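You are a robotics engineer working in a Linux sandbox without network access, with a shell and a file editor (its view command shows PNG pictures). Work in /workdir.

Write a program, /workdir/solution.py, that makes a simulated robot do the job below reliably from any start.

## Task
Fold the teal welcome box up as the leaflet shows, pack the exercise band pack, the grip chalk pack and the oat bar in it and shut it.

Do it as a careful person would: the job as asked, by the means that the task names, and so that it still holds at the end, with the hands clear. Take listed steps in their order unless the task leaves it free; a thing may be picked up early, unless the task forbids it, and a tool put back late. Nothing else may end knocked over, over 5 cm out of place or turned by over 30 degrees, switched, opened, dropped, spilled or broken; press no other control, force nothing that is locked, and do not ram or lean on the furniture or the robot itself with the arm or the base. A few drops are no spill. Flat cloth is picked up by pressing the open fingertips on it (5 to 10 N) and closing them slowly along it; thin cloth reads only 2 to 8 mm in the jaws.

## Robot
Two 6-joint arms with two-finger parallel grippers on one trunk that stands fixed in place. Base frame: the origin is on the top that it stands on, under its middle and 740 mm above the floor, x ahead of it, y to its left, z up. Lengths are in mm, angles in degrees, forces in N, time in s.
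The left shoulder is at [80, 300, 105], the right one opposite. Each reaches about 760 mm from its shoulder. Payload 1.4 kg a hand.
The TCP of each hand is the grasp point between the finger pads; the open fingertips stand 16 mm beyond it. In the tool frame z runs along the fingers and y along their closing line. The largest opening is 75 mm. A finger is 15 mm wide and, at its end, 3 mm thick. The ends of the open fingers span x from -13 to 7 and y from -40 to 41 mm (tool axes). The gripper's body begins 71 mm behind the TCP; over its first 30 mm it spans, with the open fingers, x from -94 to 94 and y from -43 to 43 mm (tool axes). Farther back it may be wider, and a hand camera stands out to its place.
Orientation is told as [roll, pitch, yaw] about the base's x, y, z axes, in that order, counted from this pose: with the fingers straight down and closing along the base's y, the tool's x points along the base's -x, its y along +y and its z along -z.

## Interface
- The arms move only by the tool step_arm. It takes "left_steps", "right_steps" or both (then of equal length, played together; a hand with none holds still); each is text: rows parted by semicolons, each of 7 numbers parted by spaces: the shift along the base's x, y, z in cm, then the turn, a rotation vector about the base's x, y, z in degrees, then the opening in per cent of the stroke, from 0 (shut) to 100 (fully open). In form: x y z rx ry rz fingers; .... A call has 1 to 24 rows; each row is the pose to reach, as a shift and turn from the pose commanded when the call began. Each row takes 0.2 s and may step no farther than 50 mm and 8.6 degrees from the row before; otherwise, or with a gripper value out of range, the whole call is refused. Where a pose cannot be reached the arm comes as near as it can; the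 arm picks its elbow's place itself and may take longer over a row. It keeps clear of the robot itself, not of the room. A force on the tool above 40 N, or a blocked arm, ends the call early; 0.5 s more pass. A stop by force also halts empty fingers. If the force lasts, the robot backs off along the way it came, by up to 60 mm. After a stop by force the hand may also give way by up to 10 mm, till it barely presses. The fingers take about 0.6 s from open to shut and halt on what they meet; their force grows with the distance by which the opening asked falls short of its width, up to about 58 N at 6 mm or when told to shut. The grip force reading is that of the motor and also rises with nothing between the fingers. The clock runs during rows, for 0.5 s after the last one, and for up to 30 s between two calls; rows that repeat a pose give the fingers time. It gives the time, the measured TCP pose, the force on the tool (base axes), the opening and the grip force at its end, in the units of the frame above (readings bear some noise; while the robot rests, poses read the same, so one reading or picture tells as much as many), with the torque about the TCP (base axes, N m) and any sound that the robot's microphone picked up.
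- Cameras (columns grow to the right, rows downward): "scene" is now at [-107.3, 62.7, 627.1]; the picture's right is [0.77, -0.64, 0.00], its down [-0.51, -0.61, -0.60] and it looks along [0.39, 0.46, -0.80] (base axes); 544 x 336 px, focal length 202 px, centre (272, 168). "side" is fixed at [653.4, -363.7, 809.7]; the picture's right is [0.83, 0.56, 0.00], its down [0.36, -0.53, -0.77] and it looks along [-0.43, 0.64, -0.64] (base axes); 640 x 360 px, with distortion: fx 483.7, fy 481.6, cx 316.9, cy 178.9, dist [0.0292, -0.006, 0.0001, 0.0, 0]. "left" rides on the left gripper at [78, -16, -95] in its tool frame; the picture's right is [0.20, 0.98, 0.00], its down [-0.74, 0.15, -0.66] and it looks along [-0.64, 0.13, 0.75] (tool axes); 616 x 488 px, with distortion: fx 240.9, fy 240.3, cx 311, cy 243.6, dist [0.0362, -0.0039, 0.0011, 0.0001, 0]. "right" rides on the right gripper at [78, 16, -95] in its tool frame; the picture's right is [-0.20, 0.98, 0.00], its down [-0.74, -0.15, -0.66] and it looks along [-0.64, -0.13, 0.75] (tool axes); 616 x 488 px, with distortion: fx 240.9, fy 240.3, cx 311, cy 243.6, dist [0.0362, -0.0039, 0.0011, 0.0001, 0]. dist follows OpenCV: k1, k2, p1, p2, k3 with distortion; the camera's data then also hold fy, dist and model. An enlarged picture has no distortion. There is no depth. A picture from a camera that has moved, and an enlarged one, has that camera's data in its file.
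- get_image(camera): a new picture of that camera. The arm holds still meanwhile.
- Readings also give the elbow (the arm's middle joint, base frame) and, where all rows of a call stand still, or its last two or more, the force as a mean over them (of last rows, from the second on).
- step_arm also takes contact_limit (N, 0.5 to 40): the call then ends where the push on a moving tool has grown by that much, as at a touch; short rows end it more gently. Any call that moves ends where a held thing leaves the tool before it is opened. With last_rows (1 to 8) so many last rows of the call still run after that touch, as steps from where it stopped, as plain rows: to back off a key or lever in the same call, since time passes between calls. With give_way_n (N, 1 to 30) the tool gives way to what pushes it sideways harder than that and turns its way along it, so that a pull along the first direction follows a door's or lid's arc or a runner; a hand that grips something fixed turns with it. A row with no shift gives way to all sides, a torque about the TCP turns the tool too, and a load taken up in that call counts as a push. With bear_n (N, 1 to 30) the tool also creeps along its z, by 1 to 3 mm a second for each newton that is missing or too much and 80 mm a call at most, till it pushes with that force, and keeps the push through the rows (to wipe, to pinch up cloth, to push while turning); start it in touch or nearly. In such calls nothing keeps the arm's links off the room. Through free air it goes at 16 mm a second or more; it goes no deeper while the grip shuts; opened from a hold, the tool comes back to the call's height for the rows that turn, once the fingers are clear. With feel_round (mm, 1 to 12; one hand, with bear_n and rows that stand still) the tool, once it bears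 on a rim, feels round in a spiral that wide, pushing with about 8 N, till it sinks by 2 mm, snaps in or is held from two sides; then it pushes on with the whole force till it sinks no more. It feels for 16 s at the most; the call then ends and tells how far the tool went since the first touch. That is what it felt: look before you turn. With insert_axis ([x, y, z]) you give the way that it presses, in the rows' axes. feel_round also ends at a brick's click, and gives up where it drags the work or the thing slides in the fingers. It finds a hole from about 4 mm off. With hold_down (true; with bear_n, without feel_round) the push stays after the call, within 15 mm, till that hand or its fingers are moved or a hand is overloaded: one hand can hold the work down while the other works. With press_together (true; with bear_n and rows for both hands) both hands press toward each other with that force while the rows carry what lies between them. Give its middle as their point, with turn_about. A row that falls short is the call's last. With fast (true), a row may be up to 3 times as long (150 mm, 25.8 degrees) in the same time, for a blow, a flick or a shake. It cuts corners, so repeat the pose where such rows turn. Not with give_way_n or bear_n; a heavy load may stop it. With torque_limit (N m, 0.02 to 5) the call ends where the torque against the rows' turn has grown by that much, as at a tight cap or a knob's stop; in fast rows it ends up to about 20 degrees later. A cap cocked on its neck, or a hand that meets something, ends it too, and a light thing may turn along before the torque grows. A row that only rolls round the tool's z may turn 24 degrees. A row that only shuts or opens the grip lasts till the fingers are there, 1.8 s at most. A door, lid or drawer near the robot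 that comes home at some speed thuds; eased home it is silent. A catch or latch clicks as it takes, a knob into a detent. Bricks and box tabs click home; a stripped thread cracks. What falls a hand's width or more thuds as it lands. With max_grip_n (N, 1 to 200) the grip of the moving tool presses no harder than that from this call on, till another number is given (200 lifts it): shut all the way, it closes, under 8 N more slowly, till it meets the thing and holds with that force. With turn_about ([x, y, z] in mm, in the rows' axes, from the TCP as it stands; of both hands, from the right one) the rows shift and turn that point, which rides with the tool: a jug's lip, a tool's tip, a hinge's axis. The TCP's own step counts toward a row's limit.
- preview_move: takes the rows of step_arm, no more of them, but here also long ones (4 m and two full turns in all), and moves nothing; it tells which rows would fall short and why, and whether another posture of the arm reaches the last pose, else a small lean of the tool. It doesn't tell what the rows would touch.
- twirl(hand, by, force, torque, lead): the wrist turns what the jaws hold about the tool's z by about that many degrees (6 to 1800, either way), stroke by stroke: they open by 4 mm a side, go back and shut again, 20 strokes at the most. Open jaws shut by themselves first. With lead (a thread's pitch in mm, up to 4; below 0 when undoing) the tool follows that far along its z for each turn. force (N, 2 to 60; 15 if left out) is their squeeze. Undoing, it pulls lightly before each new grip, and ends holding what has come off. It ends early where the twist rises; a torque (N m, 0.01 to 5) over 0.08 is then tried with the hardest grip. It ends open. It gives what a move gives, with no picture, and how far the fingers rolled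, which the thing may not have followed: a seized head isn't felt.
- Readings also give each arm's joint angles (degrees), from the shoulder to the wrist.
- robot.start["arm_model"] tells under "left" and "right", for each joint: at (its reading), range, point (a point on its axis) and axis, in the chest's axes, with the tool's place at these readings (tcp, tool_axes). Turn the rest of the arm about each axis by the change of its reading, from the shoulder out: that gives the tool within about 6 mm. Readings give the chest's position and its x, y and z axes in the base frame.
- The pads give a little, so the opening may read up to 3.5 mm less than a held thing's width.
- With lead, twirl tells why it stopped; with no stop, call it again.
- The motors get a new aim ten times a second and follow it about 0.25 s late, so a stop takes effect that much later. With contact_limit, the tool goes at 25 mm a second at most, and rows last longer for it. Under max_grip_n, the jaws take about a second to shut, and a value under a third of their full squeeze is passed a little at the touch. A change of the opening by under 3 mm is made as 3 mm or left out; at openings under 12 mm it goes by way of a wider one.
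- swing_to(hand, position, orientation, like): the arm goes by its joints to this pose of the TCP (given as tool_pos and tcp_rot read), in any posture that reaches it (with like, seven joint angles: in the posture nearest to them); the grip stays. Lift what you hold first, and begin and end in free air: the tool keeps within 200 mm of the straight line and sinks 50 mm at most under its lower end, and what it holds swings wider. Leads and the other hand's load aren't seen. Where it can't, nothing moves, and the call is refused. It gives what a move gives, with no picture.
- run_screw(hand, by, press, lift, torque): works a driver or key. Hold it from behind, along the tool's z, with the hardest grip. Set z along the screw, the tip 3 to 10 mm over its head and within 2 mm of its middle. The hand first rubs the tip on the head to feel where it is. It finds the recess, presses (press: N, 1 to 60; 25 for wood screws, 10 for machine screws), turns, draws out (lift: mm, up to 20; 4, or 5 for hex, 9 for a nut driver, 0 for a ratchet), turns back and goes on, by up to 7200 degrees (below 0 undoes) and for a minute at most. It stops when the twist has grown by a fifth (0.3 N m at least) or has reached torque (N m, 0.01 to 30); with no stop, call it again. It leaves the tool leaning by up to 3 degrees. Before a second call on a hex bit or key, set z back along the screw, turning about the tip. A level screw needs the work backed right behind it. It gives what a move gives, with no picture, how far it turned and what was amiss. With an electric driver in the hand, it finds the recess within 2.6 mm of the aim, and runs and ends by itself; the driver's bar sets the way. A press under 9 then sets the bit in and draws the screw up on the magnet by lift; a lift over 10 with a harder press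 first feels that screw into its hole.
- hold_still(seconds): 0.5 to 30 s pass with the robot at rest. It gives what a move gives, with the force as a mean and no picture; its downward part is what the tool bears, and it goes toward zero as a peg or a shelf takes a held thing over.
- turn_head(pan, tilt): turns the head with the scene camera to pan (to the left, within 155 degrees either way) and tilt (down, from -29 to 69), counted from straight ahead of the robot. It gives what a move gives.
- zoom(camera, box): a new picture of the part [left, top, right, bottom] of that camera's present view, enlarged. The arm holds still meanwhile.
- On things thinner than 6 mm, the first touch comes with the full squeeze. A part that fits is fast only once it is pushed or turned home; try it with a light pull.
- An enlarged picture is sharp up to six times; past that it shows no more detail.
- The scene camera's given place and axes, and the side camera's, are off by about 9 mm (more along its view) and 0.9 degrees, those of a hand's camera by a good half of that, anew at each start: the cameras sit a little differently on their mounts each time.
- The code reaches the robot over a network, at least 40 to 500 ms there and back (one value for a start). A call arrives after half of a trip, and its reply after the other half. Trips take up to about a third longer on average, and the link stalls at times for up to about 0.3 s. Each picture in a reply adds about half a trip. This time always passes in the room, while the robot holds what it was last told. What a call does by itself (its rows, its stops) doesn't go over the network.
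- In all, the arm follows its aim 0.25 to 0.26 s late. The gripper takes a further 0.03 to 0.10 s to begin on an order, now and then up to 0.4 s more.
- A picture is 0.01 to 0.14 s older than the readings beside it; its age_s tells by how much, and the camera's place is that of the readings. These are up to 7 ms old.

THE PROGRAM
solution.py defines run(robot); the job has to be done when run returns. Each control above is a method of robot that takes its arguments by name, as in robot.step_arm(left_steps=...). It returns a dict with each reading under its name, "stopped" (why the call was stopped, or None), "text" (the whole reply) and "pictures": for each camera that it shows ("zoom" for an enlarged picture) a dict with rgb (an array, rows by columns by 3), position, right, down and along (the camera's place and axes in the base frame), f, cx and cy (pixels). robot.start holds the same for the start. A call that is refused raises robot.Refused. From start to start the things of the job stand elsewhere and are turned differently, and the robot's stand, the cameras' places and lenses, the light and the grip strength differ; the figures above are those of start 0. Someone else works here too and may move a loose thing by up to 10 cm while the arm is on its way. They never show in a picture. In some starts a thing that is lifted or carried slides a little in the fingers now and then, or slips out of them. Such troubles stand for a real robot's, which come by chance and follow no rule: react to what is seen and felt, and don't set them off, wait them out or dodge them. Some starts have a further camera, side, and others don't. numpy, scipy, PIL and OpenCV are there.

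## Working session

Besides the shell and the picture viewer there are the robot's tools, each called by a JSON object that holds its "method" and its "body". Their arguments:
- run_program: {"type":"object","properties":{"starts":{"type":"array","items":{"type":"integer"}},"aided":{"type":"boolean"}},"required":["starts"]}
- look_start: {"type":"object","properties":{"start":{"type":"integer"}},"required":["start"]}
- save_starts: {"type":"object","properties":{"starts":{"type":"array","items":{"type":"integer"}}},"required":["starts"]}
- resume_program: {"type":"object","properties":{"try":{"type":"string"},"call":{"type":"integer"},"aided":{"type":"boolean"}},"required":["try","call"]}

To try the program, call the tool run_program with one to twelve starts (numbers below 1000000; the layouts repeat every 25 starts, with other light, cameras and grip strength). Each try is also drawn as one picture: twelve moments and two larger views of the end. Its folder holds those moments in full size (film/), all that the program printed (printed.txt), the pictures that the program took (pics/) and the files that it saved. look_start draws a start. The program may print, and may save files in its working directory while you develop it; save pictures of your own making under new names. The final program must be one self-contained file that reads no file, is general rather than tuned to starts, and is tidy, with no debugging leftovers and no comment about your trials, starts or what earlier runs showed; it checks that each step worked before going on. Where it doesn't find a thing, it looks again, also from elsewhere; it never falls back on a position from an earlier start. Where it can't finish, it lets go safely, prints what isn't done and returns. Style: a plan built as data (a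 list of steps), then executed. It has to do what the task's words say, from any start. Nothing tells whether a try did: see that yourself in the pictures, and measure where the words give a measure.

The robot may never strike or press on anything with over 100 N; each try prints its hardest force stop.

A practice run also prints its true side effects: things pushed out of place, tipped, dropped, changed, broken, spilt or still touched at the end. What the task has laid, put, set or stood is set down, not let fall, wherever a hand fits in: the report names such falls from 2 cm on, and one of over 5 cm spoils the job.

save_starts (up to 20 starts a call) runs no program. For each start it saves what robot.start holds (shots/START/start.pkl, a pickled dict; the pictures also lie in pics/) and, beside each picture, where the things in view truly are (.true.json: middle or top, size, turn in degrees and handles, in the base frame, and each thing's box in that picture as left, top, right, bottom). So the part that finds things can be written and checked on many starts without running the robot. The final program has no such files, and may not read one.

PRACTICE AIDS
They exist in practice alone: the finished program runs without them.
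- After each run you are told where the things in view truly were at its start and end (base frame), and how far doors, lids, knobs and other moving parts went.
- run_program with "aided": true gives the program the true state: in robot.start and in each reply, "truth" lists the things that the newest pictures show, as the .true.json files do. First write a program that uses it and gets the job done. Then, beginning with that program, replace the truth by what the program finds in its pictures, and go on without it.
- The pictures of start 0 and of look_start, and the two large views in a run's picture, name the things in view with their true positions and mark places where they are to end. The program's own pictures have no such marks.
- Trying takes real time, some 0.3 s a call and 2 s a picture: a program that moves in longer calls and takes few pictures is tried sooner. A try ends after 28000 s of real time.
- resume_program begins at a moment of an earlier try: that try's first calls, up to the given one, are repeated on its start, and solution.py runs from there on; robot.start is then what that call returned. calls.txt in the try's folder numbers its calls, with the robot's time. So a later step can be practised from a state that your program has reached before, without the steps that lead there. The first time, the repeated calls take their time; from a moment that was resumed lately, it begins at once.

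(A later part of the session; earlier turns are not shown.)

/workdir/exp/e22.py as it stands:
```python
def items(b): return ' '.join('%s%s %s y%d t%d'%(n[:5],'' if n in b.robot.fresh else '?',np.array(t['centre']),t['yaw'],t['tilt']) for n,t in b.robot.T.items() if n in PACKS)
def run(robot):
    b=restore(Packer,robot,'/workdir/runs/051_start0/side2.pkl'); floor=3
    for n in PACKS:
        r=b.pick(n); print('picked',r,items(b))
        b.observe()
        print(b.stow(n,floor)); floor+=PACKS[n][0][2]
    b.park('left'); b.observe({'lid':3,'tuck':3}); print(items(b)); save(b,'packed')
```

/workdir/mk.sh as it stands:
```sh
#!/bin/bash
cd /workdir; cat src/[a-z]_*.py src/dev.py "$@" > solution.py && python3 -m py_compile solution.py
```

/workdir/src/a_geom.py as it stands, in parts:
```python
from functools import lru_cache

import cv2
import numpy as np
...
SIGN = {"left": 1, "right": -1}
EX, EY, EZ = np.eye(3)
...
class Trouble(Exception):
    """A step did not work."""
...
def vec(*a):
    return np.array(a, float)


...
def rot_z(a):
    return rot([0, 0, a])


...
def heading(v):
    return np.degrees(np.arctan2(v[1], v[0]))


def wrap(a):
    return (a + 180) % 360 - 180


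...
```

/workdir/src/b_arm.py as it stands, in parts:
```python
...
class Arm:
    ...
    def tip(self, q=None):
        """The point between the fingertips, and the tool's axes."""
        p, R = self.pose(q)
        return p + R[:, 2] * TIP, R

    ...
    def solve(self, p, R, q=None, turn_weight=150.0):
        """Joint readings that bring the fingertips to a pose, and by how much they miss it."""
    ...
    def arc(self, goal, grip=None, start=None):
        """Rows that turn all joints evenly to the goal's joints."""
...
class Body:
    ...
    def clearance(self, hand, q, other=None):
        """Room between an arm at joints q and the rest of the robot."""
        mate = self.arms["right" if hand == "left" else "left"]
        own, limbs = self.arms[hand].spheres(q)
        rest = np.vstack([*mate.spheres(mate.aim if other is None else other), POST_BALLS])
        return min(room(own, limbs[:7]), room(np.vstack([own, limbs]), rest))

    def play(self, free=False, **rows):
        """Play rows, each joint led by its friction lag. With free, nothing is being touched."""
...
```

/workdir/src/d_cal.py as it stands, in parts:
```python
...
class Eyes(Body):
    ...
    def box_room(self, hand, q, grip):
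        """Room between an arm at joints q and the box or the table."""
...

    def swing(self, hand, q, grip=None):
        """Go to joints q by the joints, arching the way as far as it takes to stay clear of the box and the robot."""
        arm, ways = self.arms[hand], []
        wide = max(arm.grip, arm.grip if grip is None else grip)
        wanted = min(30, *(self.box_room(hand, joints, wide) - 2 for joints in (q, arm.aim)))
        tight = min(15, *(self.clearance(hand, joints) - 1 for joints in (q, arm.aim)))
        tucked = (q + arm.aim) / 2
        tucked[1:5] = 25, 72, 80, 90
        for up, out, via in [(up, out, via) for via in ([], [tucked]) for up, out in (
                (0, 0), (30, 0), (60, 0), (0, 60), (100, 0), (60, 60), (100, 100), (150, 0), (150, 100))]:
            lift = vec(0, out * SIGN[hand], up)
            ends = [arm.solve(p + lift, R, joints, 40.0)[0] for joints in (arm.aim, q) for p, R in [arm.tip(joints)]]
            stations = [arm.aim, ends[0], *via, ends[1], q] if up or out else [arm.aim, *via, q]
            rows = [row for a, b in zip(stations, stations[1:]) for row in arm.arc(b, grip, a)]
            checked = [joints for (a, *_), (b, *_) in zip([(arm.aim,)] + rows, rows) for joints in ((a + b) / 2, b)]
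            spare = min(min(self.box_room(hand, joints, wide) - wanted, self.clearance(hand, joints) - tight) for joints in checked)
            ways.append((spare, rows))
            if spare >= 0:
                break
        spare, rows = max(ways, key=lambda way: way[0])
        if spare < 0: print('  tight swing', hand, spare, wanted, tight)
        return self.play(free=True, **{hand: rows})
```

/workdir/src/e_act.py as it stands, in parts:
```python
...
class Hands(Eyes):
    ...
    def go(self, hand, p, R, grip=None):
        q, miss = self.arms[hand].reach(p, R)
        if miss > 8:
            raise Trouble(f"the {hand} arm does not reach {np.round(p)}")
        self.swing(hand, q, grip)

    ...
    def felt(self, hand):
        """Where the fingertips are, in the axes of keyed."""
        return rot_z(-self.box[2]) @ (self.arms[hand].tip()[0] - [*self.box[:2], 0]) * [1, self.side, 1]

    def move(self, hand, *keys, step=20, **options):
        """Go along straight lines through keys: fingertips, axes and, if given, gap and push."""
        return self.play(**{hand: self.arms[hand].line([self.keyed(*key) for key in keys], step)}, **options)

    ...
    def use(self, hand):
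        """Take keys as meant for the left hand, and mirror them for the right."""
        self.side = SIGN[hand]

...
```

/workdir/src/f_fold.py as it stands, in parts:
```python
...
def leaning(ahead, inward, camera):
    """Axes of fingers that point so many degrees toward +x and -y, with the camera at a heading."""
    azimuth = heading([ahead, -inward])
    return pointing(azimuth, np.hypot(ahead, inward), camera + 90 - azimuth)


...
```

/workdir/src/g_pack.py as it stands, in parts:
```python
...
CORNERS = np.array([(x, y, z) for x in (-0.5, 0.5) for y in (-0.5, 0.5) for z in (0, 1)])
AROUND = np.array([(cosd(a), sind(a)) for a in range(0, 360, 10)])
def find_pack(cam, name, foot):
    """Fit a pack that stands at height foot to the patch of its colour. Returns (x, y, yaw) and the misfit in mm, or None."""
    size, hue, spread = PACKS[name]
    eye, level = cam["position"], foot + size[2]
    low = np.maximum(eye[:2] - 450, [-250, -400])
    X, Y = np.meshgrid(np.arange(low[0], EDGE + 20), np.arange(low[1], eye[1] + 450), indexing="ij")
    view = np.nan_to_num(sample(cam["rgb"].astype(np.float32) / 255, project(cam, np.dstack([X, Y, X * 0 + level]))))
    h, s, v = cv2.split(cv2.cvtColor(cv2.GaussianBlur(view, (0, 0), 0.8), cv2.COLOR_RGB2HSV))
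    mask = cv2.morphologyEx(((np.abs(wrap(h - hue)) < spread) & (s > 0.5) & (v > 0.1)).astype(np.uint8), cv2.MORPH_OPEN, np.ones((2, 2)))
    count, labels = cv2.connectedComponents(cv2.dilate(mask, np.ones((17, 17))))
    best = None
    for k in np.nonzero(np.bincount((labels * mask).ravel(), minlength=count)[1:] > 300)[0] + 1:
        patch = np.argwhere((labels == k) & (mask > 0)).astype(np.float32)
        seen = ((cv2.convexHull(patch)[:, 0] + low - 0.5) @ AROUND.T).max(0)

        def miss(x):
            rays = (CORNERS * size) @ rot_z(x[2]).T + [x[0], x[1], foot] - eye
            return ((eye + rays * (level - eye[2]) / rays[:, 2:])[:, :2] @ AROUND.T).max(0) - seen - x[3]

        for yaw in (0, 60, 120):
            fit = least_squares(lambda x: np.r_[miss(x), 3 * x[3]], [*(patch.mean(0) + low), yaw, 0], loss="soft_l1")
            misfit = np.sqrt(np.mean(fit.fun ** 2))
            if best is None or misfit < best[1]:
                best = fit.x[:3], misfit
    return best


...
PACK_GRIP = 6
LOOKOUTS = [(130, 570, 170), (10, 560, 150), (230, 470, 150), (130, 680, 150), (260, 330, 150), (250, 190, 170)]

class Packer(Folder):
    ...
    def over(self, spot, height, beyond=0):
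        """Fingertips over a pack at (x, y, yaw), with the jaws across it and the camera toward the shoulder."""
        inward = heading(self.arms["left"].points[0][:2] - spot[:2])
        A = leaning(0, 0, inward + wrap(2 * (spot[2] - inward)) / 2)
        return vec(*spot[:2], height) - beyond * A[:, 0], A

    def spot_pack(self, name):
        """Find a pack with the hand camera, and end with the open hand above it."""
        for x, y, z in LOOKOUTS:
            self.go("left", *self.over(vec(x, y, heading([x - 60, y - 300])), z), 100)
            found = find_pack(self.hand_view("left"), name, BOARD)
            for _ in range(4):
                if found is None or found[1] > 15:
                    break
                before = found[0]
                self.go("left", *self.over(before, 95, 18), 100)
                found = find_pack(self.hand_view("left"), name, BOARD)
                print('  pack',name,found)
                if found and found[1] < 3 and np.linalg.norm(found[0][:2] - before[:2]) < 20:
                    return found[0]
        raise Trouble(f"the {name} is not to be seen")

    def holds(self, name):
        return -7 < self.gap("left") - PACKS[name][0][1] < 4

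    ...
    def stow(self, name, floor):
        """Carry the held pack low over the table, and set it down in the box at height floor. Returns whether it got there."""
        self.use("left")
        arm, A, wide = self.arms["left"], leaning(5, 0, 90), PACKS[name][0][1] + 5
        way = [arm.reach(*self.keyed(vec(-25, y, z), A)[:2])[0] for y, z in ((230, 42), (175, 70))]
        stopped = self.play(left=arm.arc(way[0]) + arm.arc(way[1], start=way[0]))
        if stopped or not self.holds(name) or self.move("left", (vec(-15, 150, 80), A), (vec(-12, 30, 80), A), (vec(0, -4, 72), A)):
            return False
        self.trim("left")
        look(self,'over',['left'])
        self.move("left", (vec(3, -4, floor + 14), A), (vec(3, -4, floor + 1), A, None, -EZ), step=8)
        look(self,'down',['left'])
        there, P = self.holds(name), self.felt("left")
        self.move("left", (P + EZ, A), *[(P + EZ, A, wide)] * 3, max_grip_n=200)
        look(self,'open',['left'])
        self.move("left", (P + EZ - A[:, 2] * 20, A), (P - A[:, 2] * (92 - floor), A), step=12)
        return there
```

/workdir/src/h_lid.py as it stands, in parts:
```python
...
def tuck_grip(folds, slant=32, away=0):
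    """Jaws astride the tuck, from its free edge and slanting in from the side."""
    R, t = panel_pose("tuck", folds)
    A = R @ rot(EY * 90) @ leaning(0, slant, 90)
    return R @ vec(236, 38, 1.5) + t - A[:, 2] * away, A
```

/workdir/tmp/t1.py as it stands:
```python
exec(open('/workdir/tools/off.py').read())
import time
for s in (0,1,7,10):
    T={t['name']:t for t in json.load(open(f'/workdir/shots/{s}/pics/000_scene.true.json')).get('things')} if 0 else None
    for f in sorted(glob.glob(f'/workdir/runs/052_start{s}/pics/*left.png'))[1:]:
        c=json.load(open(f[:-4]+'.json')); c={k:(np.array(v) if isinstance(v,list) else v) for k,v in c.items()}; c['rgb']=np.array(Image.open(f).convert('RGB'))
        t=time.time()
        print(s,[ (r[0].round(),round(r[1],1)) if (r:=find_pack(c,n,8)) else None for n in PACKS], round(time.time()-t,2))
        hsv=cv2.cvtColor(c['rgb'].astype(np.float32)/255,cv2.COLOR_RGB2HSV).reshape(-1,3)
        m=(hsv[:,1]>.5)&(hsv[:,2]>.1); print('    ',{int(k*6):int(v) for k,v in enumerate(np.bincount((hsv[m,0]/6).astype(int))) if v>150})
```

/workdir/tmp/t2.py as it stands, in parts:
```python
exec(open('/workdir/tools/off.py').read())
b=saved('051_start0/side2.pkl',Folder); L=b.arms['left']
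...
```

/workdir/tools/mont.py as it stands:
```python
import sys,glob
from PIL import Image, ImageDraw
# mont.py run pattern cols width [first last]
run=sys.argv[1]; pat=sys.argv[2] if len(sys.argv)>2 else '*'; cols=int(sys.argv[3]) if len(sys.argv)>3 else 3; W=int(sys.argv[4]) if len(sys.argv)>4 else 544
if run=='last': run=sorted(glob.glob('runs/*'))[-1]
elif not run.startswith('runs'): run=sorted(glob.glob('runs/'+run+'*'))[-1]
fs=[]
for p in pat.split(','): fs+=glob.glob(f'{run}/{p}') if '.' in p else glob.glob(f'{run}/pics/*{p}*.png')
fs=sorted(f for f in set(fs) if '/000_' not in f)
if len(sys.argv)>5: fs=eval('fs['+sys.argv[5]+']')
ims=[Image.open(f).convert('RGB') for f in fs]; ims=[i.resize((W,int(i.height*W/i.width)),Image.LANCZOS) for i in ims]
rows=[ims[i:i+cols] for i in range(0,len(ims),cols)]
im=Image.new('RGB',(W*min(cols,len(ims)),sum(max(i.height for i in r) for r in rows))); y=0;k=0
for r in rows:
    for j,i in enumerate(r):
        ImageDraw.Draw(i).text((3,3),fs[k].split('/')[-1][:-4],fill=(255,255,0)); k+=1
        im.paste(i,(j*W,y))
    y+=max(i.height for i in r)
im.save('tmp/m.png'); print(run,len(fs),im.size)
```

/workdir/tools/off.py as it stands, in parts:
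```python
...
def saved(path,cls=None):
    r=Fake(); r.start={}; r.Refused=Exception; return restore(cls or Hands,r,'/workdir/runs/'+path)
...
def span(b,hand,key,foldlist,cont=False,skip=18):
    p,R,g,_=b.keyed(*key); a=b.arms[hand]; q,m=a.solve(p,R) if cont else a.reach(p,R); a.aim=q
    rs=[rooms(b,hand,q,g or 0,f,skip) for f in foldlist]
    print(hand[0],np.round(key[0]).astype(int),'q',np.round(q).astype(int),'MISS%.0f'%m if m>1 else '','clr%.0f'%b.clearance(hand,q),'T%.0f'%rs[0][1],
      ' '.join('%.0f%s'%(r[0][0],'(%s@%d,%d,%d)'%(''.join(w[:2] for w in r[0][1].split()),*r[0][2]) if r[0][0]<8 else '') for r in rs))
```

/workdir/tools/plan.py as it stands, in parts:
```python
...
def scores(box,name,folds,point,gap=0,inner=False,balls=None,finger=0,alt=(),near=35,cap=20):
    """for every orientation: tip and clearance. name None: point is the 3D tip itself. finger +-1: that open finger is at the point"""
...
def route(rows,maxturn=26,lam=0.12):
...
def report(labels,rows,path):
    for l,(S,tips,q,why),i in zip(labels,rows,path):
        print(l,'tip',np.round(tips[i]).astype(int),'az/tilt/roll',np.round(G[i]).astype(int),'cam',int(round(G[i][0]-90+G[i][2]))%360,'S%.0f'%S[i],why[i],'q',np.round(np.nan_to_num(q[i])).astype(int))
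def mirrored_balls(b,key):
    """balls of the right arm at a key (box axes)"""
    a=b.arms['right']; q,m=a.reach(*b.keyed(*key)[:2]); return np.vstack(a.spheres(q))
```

```bash
cd /workdir; python3 - <<'E'
import re
s=open('src/g_pack.py').read()
s=s.replace('LOOKOUTS = [(130, 570, 170), (10, 560, 150), (230, 470, 150), (130, 680, 150), (260, 330, 150), (250, 190, 170)]',
'LOOKOUTS = [(270, 75), (260, 105), (260, 45), (380, 90), (380, 60), (380, 115), (240, 10), (240, -20)]      # reach and heading')
s=s.replace('''        for x, y, z in LOOKOUTS:
            self.go("left", *self.over(vec(x, y, heading([x - 60, y - 300])), z), 100)
''','''        for reach, angle in LOOKOUTS:
            self.go("left", *self.over(vec(*(self.arms["left"].points[0] + rot_z(angle) @ EX * reach)[:2], angle), 105), 100)
''')
s=s.replace('self.over(before, 95, 18)','self.over(before, 90, 18)')
open('src/g_pack.py','w').write(s)
E
cat > tmp/t3.py <<'E'
exec(open('/workdir/tools/off.py').read())
b=saved('051_start0/side2.pkl',Packer); L=b.arms['left']; b.use('left')
for reach,angle in LOOKOUTS:
    q,m=L.reach(*b.over(vec(*(L.points[0] + rot_z(angle) @ EX * reach)[:2], angle), 105)); print(q,m,b.clearance('left',q))
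for k in [(-25,230,42),(-25,175,70),(-15,150,80),(-12,30,80),(0,-4,72),(3,-4,37),(3,-4,20),(3,-4,6)]: span(b,'left',(vec(*k),leaning(5,0,90),45),[b.folds])
E
python3 tmp/t3.py; ./mk.sh exp/e22.py
```

```text
[-73.5   7.9  96.6  77.2  91.3   2.7] 0.0061803641394088706 63.845889329031706
[-103.9    3.8  100.7   76.7   91.3    2.4] 0.007372213326513268 55.397960372052964
[-43.7   7.6  97.5  77.   91.2   2.3] 0.0051383387311541885 62.152635046150806
[-89.4  32.9  61.7  86.5  91.4   1.8] 1.1043135893057396 76.27851361348951
[-59.2  34.5  60.   86.5  91.3   1.8] 2.8700796670653754 77.55542921649479
[-115.    31.6   63.1   86.4   91.3    1.4] 0.0023760689561327483 75.5051326358616
[ -9.7   4.7 101.   76.6  90.7   1. ] 0.002406228774944926 54.73992348181295
[ 18.9   5.  100.7  76.6  90.3  -0.6] 0.024871837767931605 55.39219511215849
l [-25 230  42] q [ 31  -8 128  58  93 -61]  clr112 T61 36
l [-25 175  70] q [ 41  -3 117  64  93 -51]  clr122 T89 28
l [-15 150  80] q [ 44   2 110  67  93 -48]  clr131 T99 20
l [-12  30  80] q [ 57  22  84  73  94 -35]  clr134 T99 21
l [ 0 -4 72] q [ 59  31  74  75  94 -34]  clr135 T91 9
l [ 3 -4 37] q [ 58  32  80  68  94 -34]  clr150 T56 -5(AR@0,0,0)
l [ 3 -4 20] q [ 58  33  83  64  94 -34]  clr148 T39 -9(AR@0,0,0)
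l [ 3 -4  6] q [ 58  33  85  61  94 -34]  clr146 T25 -10(AR@0,0,0)
```

{"method": "resume_program", "body": {"try": "runs/051_start0", "call": 385, "aided": true}}

```text
start 0: the program crashed; ended at 628 s after 40 calls; force stops 0; side effects: none; picture: runs/055_start0/film.png
truly, at the start (base frame, mm): teal welcome box middle [217.0, 220.0, 2.0], turned 87.0 degrees; exercise band pack middle [54.0, 572.0, 17.0], turned 91.0 degrees; teal welcome box inside top [213.0, 220.0, 3.0], turned 87.0 degrees; grip chalk pack middle [143.0, 567.0, 17.0], turned 87.0 degrees; oat bar middle [228.0, 563.0, 16.0], turned 84.0 degrees; teal welcome box right front ear middle [304.0, 323.0, 2.0], turned to -0.0 degrees (shut 90.0, open 0.0); teal welcome box front wall middle [299.0, 215.0, 2.0], turned to 0.0 degrees (shut 90.0, open 0.0); teal welcome box right outer wall middle [223.0, 337.0, 2.0], turned to -0.0 degrees (shut 90.0, open 0.0); teal welcome box right wall top middle [225.0, 369.0, 2.0], turned to 0.0 degrees (shut 90.0, open 0.0); teal welcome box right inner wall middle [227.0, 401.0, 2.0], turned to 0.0 degrees (shut 90.0, open 0.0); teal welcome box left front ear middle [292.0, 106.0, 2.0], turned to -0.0 degrees (shut 90.0, open 0.0); teal welcome box right back ear middle [141.0, 333.0, 2.0], turned to 0.0 degrees (shut 90.0, open 0.0); teal welcome box left outer wall middle [210.0, 102.0, 2.0], turned to -0.0 degrees (shut 90.0, open 0.0); teal welcome box back wall middle [133.0, 225.0, 2.0], turned to -0.0 degrees (shut 90.0, open 0.0); teal welcome box left wall top middle [208.0, 70.0, 2.0], turned to 0.0 degrees (shut 90.0, open 0.0); teal welcome box left inner wall middle [206.0, 38.0, 2.0], turned to 0.0 degrees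 (shut 90.0, open 0.0)
truly, at the end (base frame, mm): teal welcome box middle [279.0, -4.0, 2.0], turned -92.0 degrees; exercise band pack middle [54.0, 572.0, 17.0], turned 91.0 degrees; teal welcome box inside top [283.0, -4.0, 3.0], turned -92.0 degrees; grip chalk pack middle [143.0, 567.0, 17.0], turned 87.0 degrees; oat bar middle [228.0, 563.0, 16.0], turned 84.0 degrees; teal welcome box left lid wing middle [338.0, 92.0, 113.0], turned to 0.0 degrees (shut 90.0, open 0.0); teal welcome box left wall top middle [282.0, 82.0, 60.0], turned to 87.7 degrees (shut 90.0, open 0.0); teal welcome box left outer wall middle [283.0, 85.0, 31.0], turned to 89.5 degrees (shut 90.0, open 0.0); teal welcome box left inner wall middle [282.0, 78.0, 31.0], turned to 91.6 degrees (shut 90.0, open 0.0); teal welcome box lid middle [334.0, -6.0, 112.0], turned to 0.5 degrees (shut 90.0, open 0.0); teal welcome box tuck flap middle [334.0, -6.0, 190.0], turned to 1.0 degrees (shut 90.0, open 0.0); teal welcome box back wall middle [334.0, -6.0, 31.0], turned to 89.3 degrees (shut 90.0, open 0.0); teal welcome box front wall middle [225.0, -1.0, 30.0], turned to 89.3 degrees (shut 90.0, open 0.0); teal welcome box right lid wing middle [330.0, -104.0, 113.0], turned to -0.1 degrees (shut 90.0, open 0.0); teal welcome box right wall top middle [276.0, -89.0, 60.0], turned to 87.2 degrees (shut 90.0, open 0.0); teal welcome box right outer wall middle [276.0, -92.0, 31.0], turned to 89.5 degrees (shut 90.0, open 0.0)
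truly, parts that move: teal welcome box right front ear turns from 90 (shut) to 0 (open) degrees: -0 at the start, -0 to -0 on the way, -0 at the end; teal welcome box front wall turns from 90 (shut) to 0 (open) degrees: 0 at the start, 0 to 89.3 on the way, 89.3 at the end; teal welcome box right outer wall turns from 90 (shut) to 0 (open) degrees: -0 at the start, -0 to 89.5 on the way, 89.5 at the end; teal welcome box right wall top turns from 90 (shut) to 0 (open) degrees: 0 at the start, 0 to 87.2 on the way, 87.2 at the end; teal welcome box right inner wall turns from 90 (shut) to 0 (open) degrees: 0 at the start, 0 to 92 on the way, 92 at the end; teal welcome box left front ear turns from 90 (shut) to 0 (open) degrees: -0 at the start, -0 to -0 on the way, -0 at the end; teal welcome box right back ear turns from 90 (shut) to 0 (open) degrees: 0 at the start, 0 to 0 on the way, 0 at the end; teal welcome box left outer wall turns from 90 (shut) to 0 (open) degrees: -0 at the start, -0 to 89.5 on the way, 89.5 at the end
  pack exercise band pack (array([ 50.5, 579.2,  88.4]), np.float64(5.819537446316268))
  pack exercise band pack (array([ 49.4, 580. ,  87.3]), np.float64(5.906082438202518))
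  pack exercise band pack (array([ 49.1, 578.1,  87.2]), np.float64(6.396192974426108))
  pack exercise band pack (array([ 49. , 579.7,  87.2]), np.float64(6.205000904239807))
  pack exercise band pack (array([ 48.4, 579.8,  87.8]), np.float64(6.0121612918809575))
  pack exercise band pack (array([ 49.4, 578.9,  87. ]), np.float64(6.392681067308378))
  pack exercise band pack (array([ 48.9, 579.3,  87.1]), np.float64(6.189836082186512))
  pack exercise band pack (array([ 49.2, 579.8,  87.5]), np.float64(6.193019487977819))
  pack exercise band pack (array([ 52. , 578.9,  90.3]), np.float64(6.1635228016850885))
  pack exercise band pack (array([ 49.4, 579. ,  88.3]), np.float64(5.925727526796845))
  pack exercise band pack (array([ 48.7, 579.9,  87.2]), np.float64(5.951103426780309))
  pack exercise band pack (array([ 48. , 579.1,  87.1]), np.float64(6.283089405872094))
Traceback (most recent call last):
  File "solution.py", line 1446, in run
    r=b.pick(n); print('picked',r,items(b))
  File "solution.py", line 1355, in pick
    arm, size, spot = self.arms["left"], PACKS[name][0], self.spot_pack(name)
                                                         ~~~~~~~~~~~~~~^^^^^^
  File "solution.py", line 1348, in spot_pack
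    raise Trouble(f"the {name} is not to be seen")
<run_path>.Trouble: the exercise band pack is not to be seen
```

```bash
cd /workdir; python3 - <<'E'
import glob,cv2,numpy as np
fs=sorted(glob.glob('runs/055_start0/pics/*left.png'))[-15:]
im=cv2.imread(fs[1]); hsv=cv2.cvtColor(im.astype(np.float32)/255,cv2.COLOR_BGR2HSV)
m=((abs(hsv[...,0]-122)<32)&(hsv[...,1]>.5)&(hsv[...,2]>.1))
cv2.imwrite('tmp/m.png',cv2.resize(np.hstack([im,im*m[...,None]+80*(~m[...,None]).astype(np.uint8)])[:300],None,fx=1.3,fy=1.3))
print(fs[1]); print(np.round(hsv[90:190:6,335],2))
E
```

```text
runs/055_start0/pics/454_left.png
[[1.1556e+02 1.4000e-01 7.5000e-01]
 [1.2000e+02 2.2000e-01 6.4000e-01]
 [1.1806e+02 1.8000e-01 6.7000e-01]
 [1.1721e+02 2.7000e-01 6.2000e-01]
 [1.2476e+02 4.8000e-01 5.2000e-01]
 [1.1314e+02 2.0000e-01 6.8000e-01]
 [1.0957e+02 1.1000e-01 8.2000e-01]
 [1.1379e+02 1.4000e-01 8.4000e-01]
 [1.2462e+02 5.6000e-01 5.5000e-01]
 [1.2462e+02 5.0000e-01 5.1000e-01]
 [1.2240e+02 5.6000e-01 5.3000e-01]
 [1.2525e+02 5.9000e-01 5.3000e-01]
 [1.2732e+02 5.9000e-01 5.5000e-01]
 [1.2593e+02 5.9000e-01 5.4000e-01]
 [1.2769e+02 5.8000e-01 5.3000e-01]
 [1.2692e+02 4.3000e-01 4.8000e-01]
 [1.2400e+02 1.5000e-01 4.0000e-01]]
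```

View /workdir/tmp/m.png

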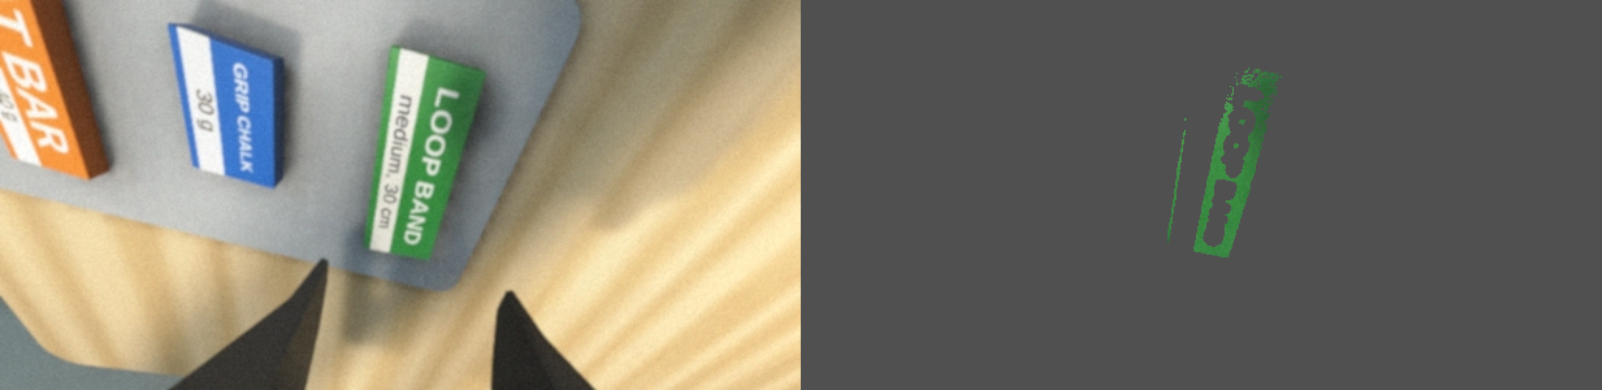

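```bash
cd /workdir; python3 - <<'E'
s=open('src/g_pack.py').read()
a=s.index('    mask = cv2.morphologyEx(((np.abs'); b=s.index('    return best\n')
s=s[:a]+'''    patches = []
    for least in (0.25, 0.35, 0.45, 0.55):
        mask = cv2.morphologyEx(((np.abs(wrap(h - hue)) < spread) & (s > least) & (v > 0.1)).astype(np.uint8), cv2.MORPH_OPEN, np.ones((2, 2)))
        labels = cv2.connectedComponents(cv2.dilate(mask, np.ones((21, 21))))[1] * mask
        areas = np.bincount(labels.ravel())
        patches += [np.argwhere(labels == k).astype(np.float32) for k in np.nonzero((areas > 300) & (areas < 12000))[0]]
    best = None
    for patch in patches:
        seen = ((cv2.convexHull(patch)[:, 0] + low - 0.5) @ AROUND.T).max(0)
        along = np.linalg.eigh(np.cov(patch.T))[1][:, 1]

        def miss(x):
            rays = (CORNERS * size) @ rot_z(x[2]).T + [x[0], x[1], foot] - eye
            return ((eye + rays * (level - eye[2]) / rays[:, 2:])[:, :2] @ AROUND.T).max(0) - seen - x[3]

        for yaw in heading(along) + vec(0, 60, 120):
            fit = least_squares(lambda x: np.r_[miss(x), 3 * x[3]], [*(patch.mean(0) + low), yaw, 0], loss="soft_l1", max_nfev=15)
            misfit = np.sqrt(np.mean(fit.fun ** 2))
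            if best is None or misfit < best[1]:
                best = fit.x[:3], misfit
'''+s[b:]
open('src/g_pack.py','w').write(s)
E
sed -i '/hsv=cv2/,$d' tmp/t1.py; sed -i 's#for s in (0,1,7,10):#for s in ("052_start0","052_start1","052_start7","052_start10","055_start0"):#; s#runs/052_start{s}/pics/\*left.png.))\[1:\]#runs/{s}/pics/*left.png'"'"'))[1:][-4:]#' tmp/t1.py; python3 tmp/t1.py | sed 's/array//g;s/np.float64//g'; ./mk.sh exp/e22.py
```

```text
052_start0 [(([ 54., 558., 269.]), (0.6)), (([147., 551.,  87.]), (0.7)), (([228., 546., 260.]), (3.0))] 0.8
052_start0 [(([ 42., 562., 269.]), (0.7)), (([138., 555.,  86.]), (0.4)), (([225., 547., 264.]), (1.0))] 0.7
052_start1 [(([ 35., 484.,  93.]), (2.1)), (([129., 482.,  87.]), (3.0)), (([216., 505.,  64.]), (12.0))] 0.77
052_start1 [(([ 40., 484., 100.]), (4.1)), (([130., 478.,  90.]), (0.3)), (([218., 490., 263.]), (5.4))] 0.69
052_start7 [(([ 19., 485.,  93.]), (1.3)), (([105., 482.,  88.]), (1.7)), (([184., 499.,  81.]), (11.0))] 0.82
052_start7 [(([ 28., 491.,  95.]), (4.3)), (([115., 485.,  88.]), (0.7)), (([196., 489.,  83.]), (4.7))] 0.75
052_start10 [(([ 65., 499., 101.]), (1.2)), (([151., 508.,  98.]), (1.2)), (([223., 526.,  91.]), (8.0))] 0.63
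052_start10 [(([ 51., 508.,  98.]), (0.4)), (([145., 518.,  96.]), (0.6)), (([227., 524.,  95.]), (2.2))] 0.48
055_start0 [(([ 55., 599., 266.]), (17.6)), (([134., 572., 174.]), (4.4)), (([223., 567., 265.]), (6.4))] 0.47
055_start0 [None, None, None] 0.32
055_start0 [None, None, (([227., 570.,  75.]), (4.7))] 0.36
055_start0 [None, None, None] 0.28
```

{"method": "resume_program", "body": {"try": "runs/051_start0", "call": 385, "aided": true}}

```text
start 0: the program ran to its end; ended at 705 s after 77 calls; force stops 0; side effects: welcome on the floor; wb band on the floor; picture: runs/056_start0/film.png
truly, at the start (base frame, mm): teal welcome box middle [217.0, 220.0, 2.0], turned 87.0 degrees; exercise band pack middle [54.0, 572.0, 17.0], turned 91.0 degrees; teal welcome box inside top [213.0, 220.0, 3.0], turned 87.0 degrees; grip chalk pack middle [143.0, 567.0, 17.0], turned 87.0 degrees; oat bar middle [228.0, 563.0, 16.0], turned 84.0 degrees; teal welcome box right front ear middle [304.0, 323.0, 2.0], turned to -0.0 degrees (shut 90.0, open 0.0); teal welcome box front wall middle [299.0, 215.0, 2.0], turned to 0.0 degrees (shut 90.0, open 0.0); teal welcome box right outer wall middle [223.0, 337.0, 2.0], turned to -0.0 degrees (shut 90.0, open 0.0); teal welcome box right wall top middle [225.0, 369.0, 2.0], turned to 0.0 degrees (shut 90.0, open 0.0); teal welcome box right inner wall middle [227.0, 401.0, 2.0], turned to 0.0 degrees (shut 90.0, open 0.0); teal welcome box left front ear middle [292.0, 106.0, 2.0], turned to -0.0 degrees (shut 90.0, open 0.0); teal welcome box right back ear middle [141.0, 333.0, 2.0], turned to 0.0 degrees (shut 90.0, open 0.0); teal welcome box left outer wall middle [210.0, 102.0, 2.0], turned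 to -0.0 degrees (shut 90.0, open 0.0); teal welcome box back wall middle [133.0, 225.0, 2.0], turned to -0.0 degrees (shut 90.0, open 0.0); teal welcome box left wall top middle [208.0, 70.0, 2.0], turned to 0.0 degrees (shut 90.0, open 0.0); teal welcome box left inner wall middle [206.0, 38.0, 2.0], turned to 0.0 degrees (shut 90.0, open 0.0)
truly, at the end (base frame, mm): teal welcome box middle [299.0, 132.0, -682.0], turned -107.0 degrees; exercise band pack middle [621.0, -13.0, -731.0], turned -122.0 degrees; grip chalk pack middle [284.0, -9.0, 9.0], turned -92.0 degrees; oat bar middle [284.0, -13.0, 25.0], turned -91.0 degrees; welcome box board middle [148.0, 567.0, 4.0], turned 87.0 degrees; leaflet middle [-192.0, 213.0, 133.0], turned 92.0 degrees
truly, parts that move: teal welcome box right front ear turns from 90 (shut) to 0 (open) degrees: -0 at the start, -0 to -0 on the way, -0 at the end; teal welcome box front wall turns from 90 (shut) to 0 (open) degrees: 0 at the start, 0 to 89.3 on the way, 89.3 at the end; teal welcome box right outer wall turns from 90 (shut) to 0 (open) degrees: -0 at the start, -0 to 89.5 on the way, 89.5 at the end; teal welcome box right wall top turns from 90 (shut) to 0 (open) degrees: 0 at the start, 0 to 87.2 on the way, 87.2 at the end; teal welcome box right inner wall turns from 90 (shut) to 0 (open) degrees: 0 at the start, 0 to 92 on the way, 92 at the end; teal welcome box left front ear turns from 90 (shut) to 0 (open) degrees: -0 at the start, -0 to -0 on the way, -0 at the end; teal welcome box right back ear turns from 90 (shut) to 0 (open) degrees: 0 at the start, 0 to 0 on the way, 0 at the end; teal welcome box left outer wall turns from 90 (shut) to 0 (open) degrees: -0 at the start, -0 to 89.5 on the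 way, 89.5 at the end
bw=89 fw=89 lbe?=89 lfe?=90 liw=92 low=90 lwt=88 rbe?=90 rfe?=90 riw=92 row=90 rwt=87
open #408 l[ 2.2 -4.1 10.3] F[-1.6  2.9 -0.5] g47.4 box 279,-4,2 y-2 t0 bw=89 fw=89 lbe?=89 lfe?=90 liw=92 low=90 lwt=88 rbe?=90 rfe?=90 riw=92 row=90 rwt=87
True
  SOUND 410 heard: thud, thud, thud, thud
  pack grip chalk pack (array([147. , 568.7,  85.2]), np.float64(0.7198824516057175))
  touch [147.  568.7   7. ] [146.6 569.7   7. ]
  shut 39.7 7.0
picked 0 exerc [ 621.  -13. -731.] y-122 t180 grip  [142. 568.  47.] y87 t0 oat b [228. 563.  16.] y84 t0
  seen #423 [276.4  -6.1  -2.7]  | box 299,132,-682 y-17 t90 bw?=89 fw?=89 lbe?=89 lfe?=90 liw?=92 low?=90 lwt?=88 rbe?=90 rfe?=90 riw?=92 row?=90 rwt?=87
over #427 l[ 0.  -4.9 71.5] F[-2.1  4.6 -2.2] g39.7 box 299,132,-682 y-17 t90 bw?=89 fw?=89 lbe?=89 lfe?=90 liw?=92 low?=90 lwt?=88 rbe?=90 rfe?=90 riw?=92 row?=90 rwt?=87
down #429 l[ 3.4 -5.1 16.5] F[-0.4 -0.4  1.3] g39.7 box 299,132,-682 y-17 t90 bw?=89 fw?=89 lbe?=89 lfe?=90 liw?=92 low?=90 lwt?=88 rbe?=90 rfe?=90 riw?=92 row?=90 rwt?=87
open #431 l[ 4.5 -6.3 13.8] F[0.1 0.6 1.2] g45.1 box 299,132,-682 y-17 t90 bw?=89 fw?=89 lbe?=89 lfe?=90 liw?=92 low?=90 lwt?=88 rbe?=90 rfe?=90 riw?=92 row?=90 rwt?=87
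True
  pack oat bar (array([231.1, 562.2, 262. ]), np.float64(0.5108808723060472))
  touch [231.1 562.2   6.4] [231.2 563.6   6.4]
  shut 31.7 5.1
picked 0 exerc [ 621.  -13. -731.] y-122 t180 grip  [284.  -9.   9.] y-92 t0 oat b [227. 565.  49.] y84 t1
  seen #446 [276.4  -6.1  -2.7]  | box 299,132,-682 y-17 t90 bw?=89 fw?=89 lbe?=89 lfe?=90 liw?=92 low?=90 lwt?=88 rbe?=90 rfe?=90 riw?=92 row?=90 rwt?=87
over #453 l[ 0.8 -4.2 73.9] F[-1.6  1.1 -2.4] g31.7 box 299,132,-682 y-17 t90 bw?=89 fw?=89 lbe?=89 lfe?=90 liw?=92 low?=90 lwt?=88 rbe?=90 rfe?=90 riw?=92 row?=90 rwt?=87
down #455 l[ 3.8 -7.6 31.8] F[ 0.3 -1.4  1. ] g31.7 box 299,132,-682 y-17 t90 bw?=89 fw?=89 lbe?=89 lfe?=90 liw?=92 low?=90 lwt?=88 rbe?=90 rfe?=90 riw?=92 row?=90 rwt?=87
open #457 l[  6.3 -16.1  34.3] F[-1.8  5.2  0.8] g36.5 box 299,132,-682 y-17 t90 bw?=89 fw?=89 lbe?=89 lfe?=90 liw?=92 low?=90 lwt?=88 rbe?=90 rfe?=90 riw?=92 row?=90 rwt?=87
True
ANCHOR left [-0.6 -0.2  0.3 -0.2 -0.4 -1.5]
  seen #462 [276.4  -6.1  -2.7] l=-1(3.0,0/4) t=1(3.0,0/48) | box 299,132,-682 y-17 t90 bw?=89 fw?=89 lbe?=89 lfe?=90 liw?=92 low?=90 lwt?=88 rbe?=90 rfe?=90 riw?=92 row?=90 rwt?=87
exerc [ 621.  -13. -731.] y-122 t180 grip  [284.  -9.   9.] y-92 t0 oat b [284. -13.  25.] y-91 t0
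CHECKPOINT packed call 462
```

```bash
cd /workdir; head -12 runs/056_start0/printed.txt | cut -c1-170; python3 tools/mont.py last 'zoom' 4 400 '-10:-6'
```

```text
  pack exercise band pack (array([ 59.2, 577.4,  88.8]), np.float64(0.6738932062047194))
  touch [ 59.2 577.4   7.5] [ 58.  579.5   7.5]
  shut 41.6 7.4
picked 0 exerc [ 53. 575.  50.] y91 t0 grip  [143. 567.  17.] y87 t0 oat b [228. 563.  16.] y84 t0
  seen #397 [276.4  -6.1  -2.7]  | box 279,-4,2 y-2 t0 bw=89 fw=89 lbe?=89 lfe?=90 liw=92 low?=90 lwt=88 rbe?=90 rfe?=90 riw=92 row=90 rwt=87
over #404 l[-3.1 -2.2 72. ] F[ 1.8 -1.5  1.1] g41.6 box 279,-4,2 y-2 t0 bw=89 fw=89 lbe?=89 lfe?=90 liw=92 low=90 lwt=88 rbe?=90 rfe?=90 riw=92 row=90 rwt=87
down #406 l[ 2.7 -4.8  6.3] F[ 0.3 -1.   6.7] g41.6 box 279,-4,1 y-2 t0 bw=89 fw=89 lbe?=89 lfe?=90 liw=92 low=90 lwt=88 rbe?=90 rfe?=90 riw=92 row=90 rwt=87
open #408 l[ 2.2 -4.1 10.3] F[-1.6  2.9 -0.5] g47.4 box 279,-4,2 y-2 t0 bw=89 fw=89 lbe?=89 lfe?=90 liw=92 low=90 lwt=88 rbe?=90 rfe?=90 riw=92 row=90 rwt=87
True
  SOUND 410 heard: thud, thud, thud, thud
  pack grip chalk pack (array([147. , 568.7,  85.2]), np.float64(0.7198824516057175))
  touch [147.  568.7   7. ] [146.6 569.7   7. ]
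runs/056_start0 4 (1600, 247)
```

View /workdir/tmp/m.png

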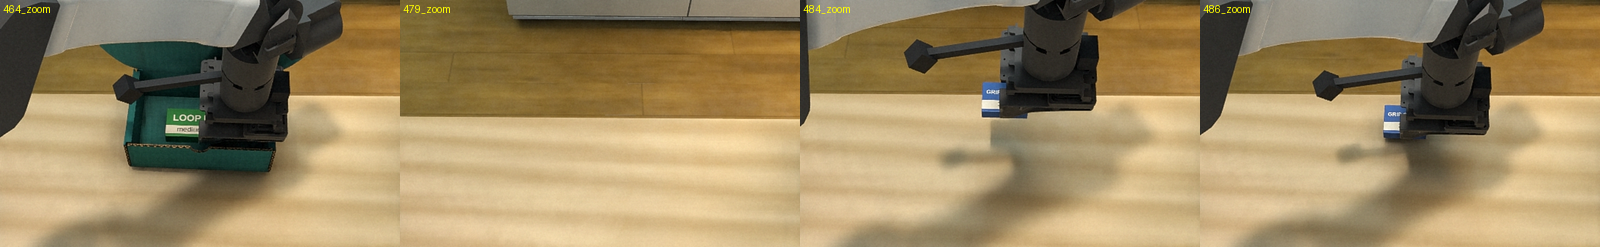

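```bash
cd /workdir; python3 - <<'E'
s=open('src/d_cal.py').read()
a=s.index('    def swing(self')
s=s[:a]+'''    def swing(self, hand, q, grip=None):
        """Go to joints q by the joints, arching the way as far as it takes to stay clear of the box and the robot."""
        arm, ways = self.arms[hand], []
        grip = arm.grip if grip is None else grip
        ends = [(arm.tip(joints)[0], self.box_room(hand, joints, g) - 2) for joints, g in ((arm.aim, arm.grip), (q, grip))]
        tight = min(15, *(self.clearance(hand, joints) - 1 for joints in (q, arm.aim)))

        def spare(joints, g):
            wanted = min(25, *(max(free, min(12, free + np.linalg.norm(arm.tip(joints)[0] - p) / 4)) for p, free in ends))
            return min(self.box_room(hand, joints, g) - wanted, self.clearance(hand, joints) - tight)

        drawn = [np.r_[joints[0], 5, 100, 72, 90, joints[5]] for joints in (arm.aim, q)]
        tucked = (q + arm.aim) / 2
        tucked[1:5] = 25, 72, 80, 90
        for via, (back, up, out) in product(([], [tucked], drawn), (
                (0, 0, 0), (0, 30, 0), (0, 60, 0), (0, 0, 60), (50, 30, 0), (0, 100, 0), (0, 60, 60), (70, 30, 70), (0, 100, 100), (0, 150, 0), (0, 150, 100))):
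            lift = vec(-back, out * SIGN[hand], up)
            lifted = [arm.solve(p + lift, R, joints, 40.0)[0] for joints in (arm.aim, q) for p, R in [arm.tip(joints)]]
            stations = [arm.aim, lifted[0], *via, lifted[1], q] if lift.any() else [arm.aim, *via, q]
            way = [row[0] for a, b in zip(stations, stations[1:]) for row in arm.arc(b, None, a)]
            rows = [(joints, arm.grip if k < len(way) // 2 else grip, np.zeros(3)) for k, joints in enumerate(way)]
            least = np.inf
            for k, (a, b) in enumerate(zip([arm.aim] + way, way)):
                wide = max(row[1] for row in rows[max(0, k - 3):k + 1])
                least = min(least, spare((a + b) / 2, wide), spare(b, wide))
                if ways and least < max(w[0] for w in ways):
                    break
            ways.append((least, rows))
            if least >= 0:
                break
        least, rows = max(ways, key=lambda way: way[0])
        if least < 0: print('  tight swing', hand, least, [e[1] for e in ends], tight)
        if least < -10:
            raise Trouble(f"the {hand} arm finds no free way")
        return self.play(free=True, **{hand: rows})
'''
open('src/d_cal.py','w').write(s)
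s=open('src/a_geom.py').read()
s=s.replace('from functools import lru_cache\n','from functools import lru_cache\nfrom itertools import product\n')
open('src/a_geom.py','w').write(s)
s=open('src/g_pack.py').read()
s=s.replace('''(P - A[:, 2] * (92 - floor), A), step=12)
''','''(P - A[:, 2] * (78 - P[2]), A), step=12)
        self.move("left", (vec(-22, 30, 84), A), (vec(-30, 170, 84), A), step=30)
''')
s=s.replace('''        there, P = self.holds(name), self.felt("left")
        self.move("left", (P + EZ, A), *[(P + EZ, A, wide)] * 3, max_grip_n=200)
''','''        there, P = self.holds(name), self.felt("left")
        self.play(left=[(arm.aim, wide / 0.75, arm.push)], max_grip_n=200)
''')
open('src/g_pack.py','w').write(s)
E
./mk.sh exp/e22.py
cat > tmp/p1.py <<'E'
exec(open('/workdir/tools/plan.py').read())
b=saved('051_start0/side2.pkl',Packer)
base={k:v for k,v in b.folds.items()}; base.update(lid=0,tuck=0,back=89,front=89)
for x in (245,275):
    b.box=vec(x,0,0); b.use('right')
    P,A=tuck_grip(base,35); balls=mirrored_balls(b,(P,A,0)); span(b,'right',(P,A,0),[base])
    ws=[-15,0,25,50,75,100,120,140,160]
    rows=[scores(b.box,'left wing',{**base,'left wing':w},(178,114),balls=balls) for w in ws]
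    report(ws,rows,route(rows))
E
python3 tmp/p1.py
```

```text
r [ 57  38 183] q [ 40   3  86  64  64 -45]  clr180 T197 -1(tu@7,0,-36)
-15 tip [ 70 112 125] az/tilt/roll [-112   54  -83] cam 75 S19 shift q [14 12 97 81 37 96]
0 tip [ 61 114 125] az/tilt/roll [-112   54  -83] cam 75 S19 shift q [ 14  10 100  81  37  96]
25 tip [ 45 112 126] az/tilt/roll [-99  61 -81] cam 90 S19 shift q [ 12  -3 116  62  29  76]
50 tip [ 31 104 126] az/tilt/roll [-99  61 -81] cam 90 S19 shift q [ 14  -6 120  58  30  70]
75 tip [ 22  91 126] az/tilt/roll [-90  60 -90] cam 90 S19 shift q [ 20 -20 131  37  36  54]
100 tip [ 19  75 126] az/tilt/roll [-81  61 -99] cam 90 S19 shift q [ 28 -29 140  21  46  42]
120 tip [ 22  62 126] az/tilt/roll [ -72   63 -108] cam 90 S19 shift q [ 36 -34 147   9  58  36]
140 tip [ 29  52 126] az/tilt/roll [ -72   63 -108] cam 90 S20 shift q [ 37 -30 145   7  59  36]
160 tip [ 40  44 126] az/tilt/roll [ -72   63 -108] cam 90 S11 lid q [ 36 -27 144   5  59  36]
r [ 57  38 183] q [ 37   9  79  66  63 -48]  clr190 T197 -1(tu@7,0,-36)
-15 tip [ 73 111 125] az/tilt/roll [-99  61 -81] cam 90 S16 shift q [ 10  10 102  67  29  80]
0 tip [ 61 114 125] az/tilt/roll [-99  61 -81] cam 90 S19 shift q [ 10   8 105  67  29  80]
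25 tip [ 45 112 126] az/tilt/roll [-99  61 -81] cam 90 S19 shift q [ 11   4 109  65  29  78]
50 tip [ 31 104 126] az/tilt/roll [-99  61 -81] cam 90 S19 shift q [ 13   1 113  60  29  73]
75 tip [ 22  91 126] az/tilt/roll [-90  60 -90] cam 90 S19 shift q [ 18 -12 126  39  34  57]
100 tip [ 19  75 126] az/tilt/roll [-81  61 -99] cam 90 S19 shift q [ 24 -21 135  21  43  46]
120 tip [ 22  62 126] az/tilt/roll [ -72   63 -108] cam 90 S19 shift q [ 31 -27 143   7  54  40]
140 tip [ 29  52 126] az/tilt/roll [ -72   63 -108] cam 90 S20 shift q [ 32 -23 141   5  55  39]
160 tip [ 40  44 126] az/tilt/roll [ -72   63 -108] cam 90 S11 lid q [ 32 -20 139   4  55  39]
```

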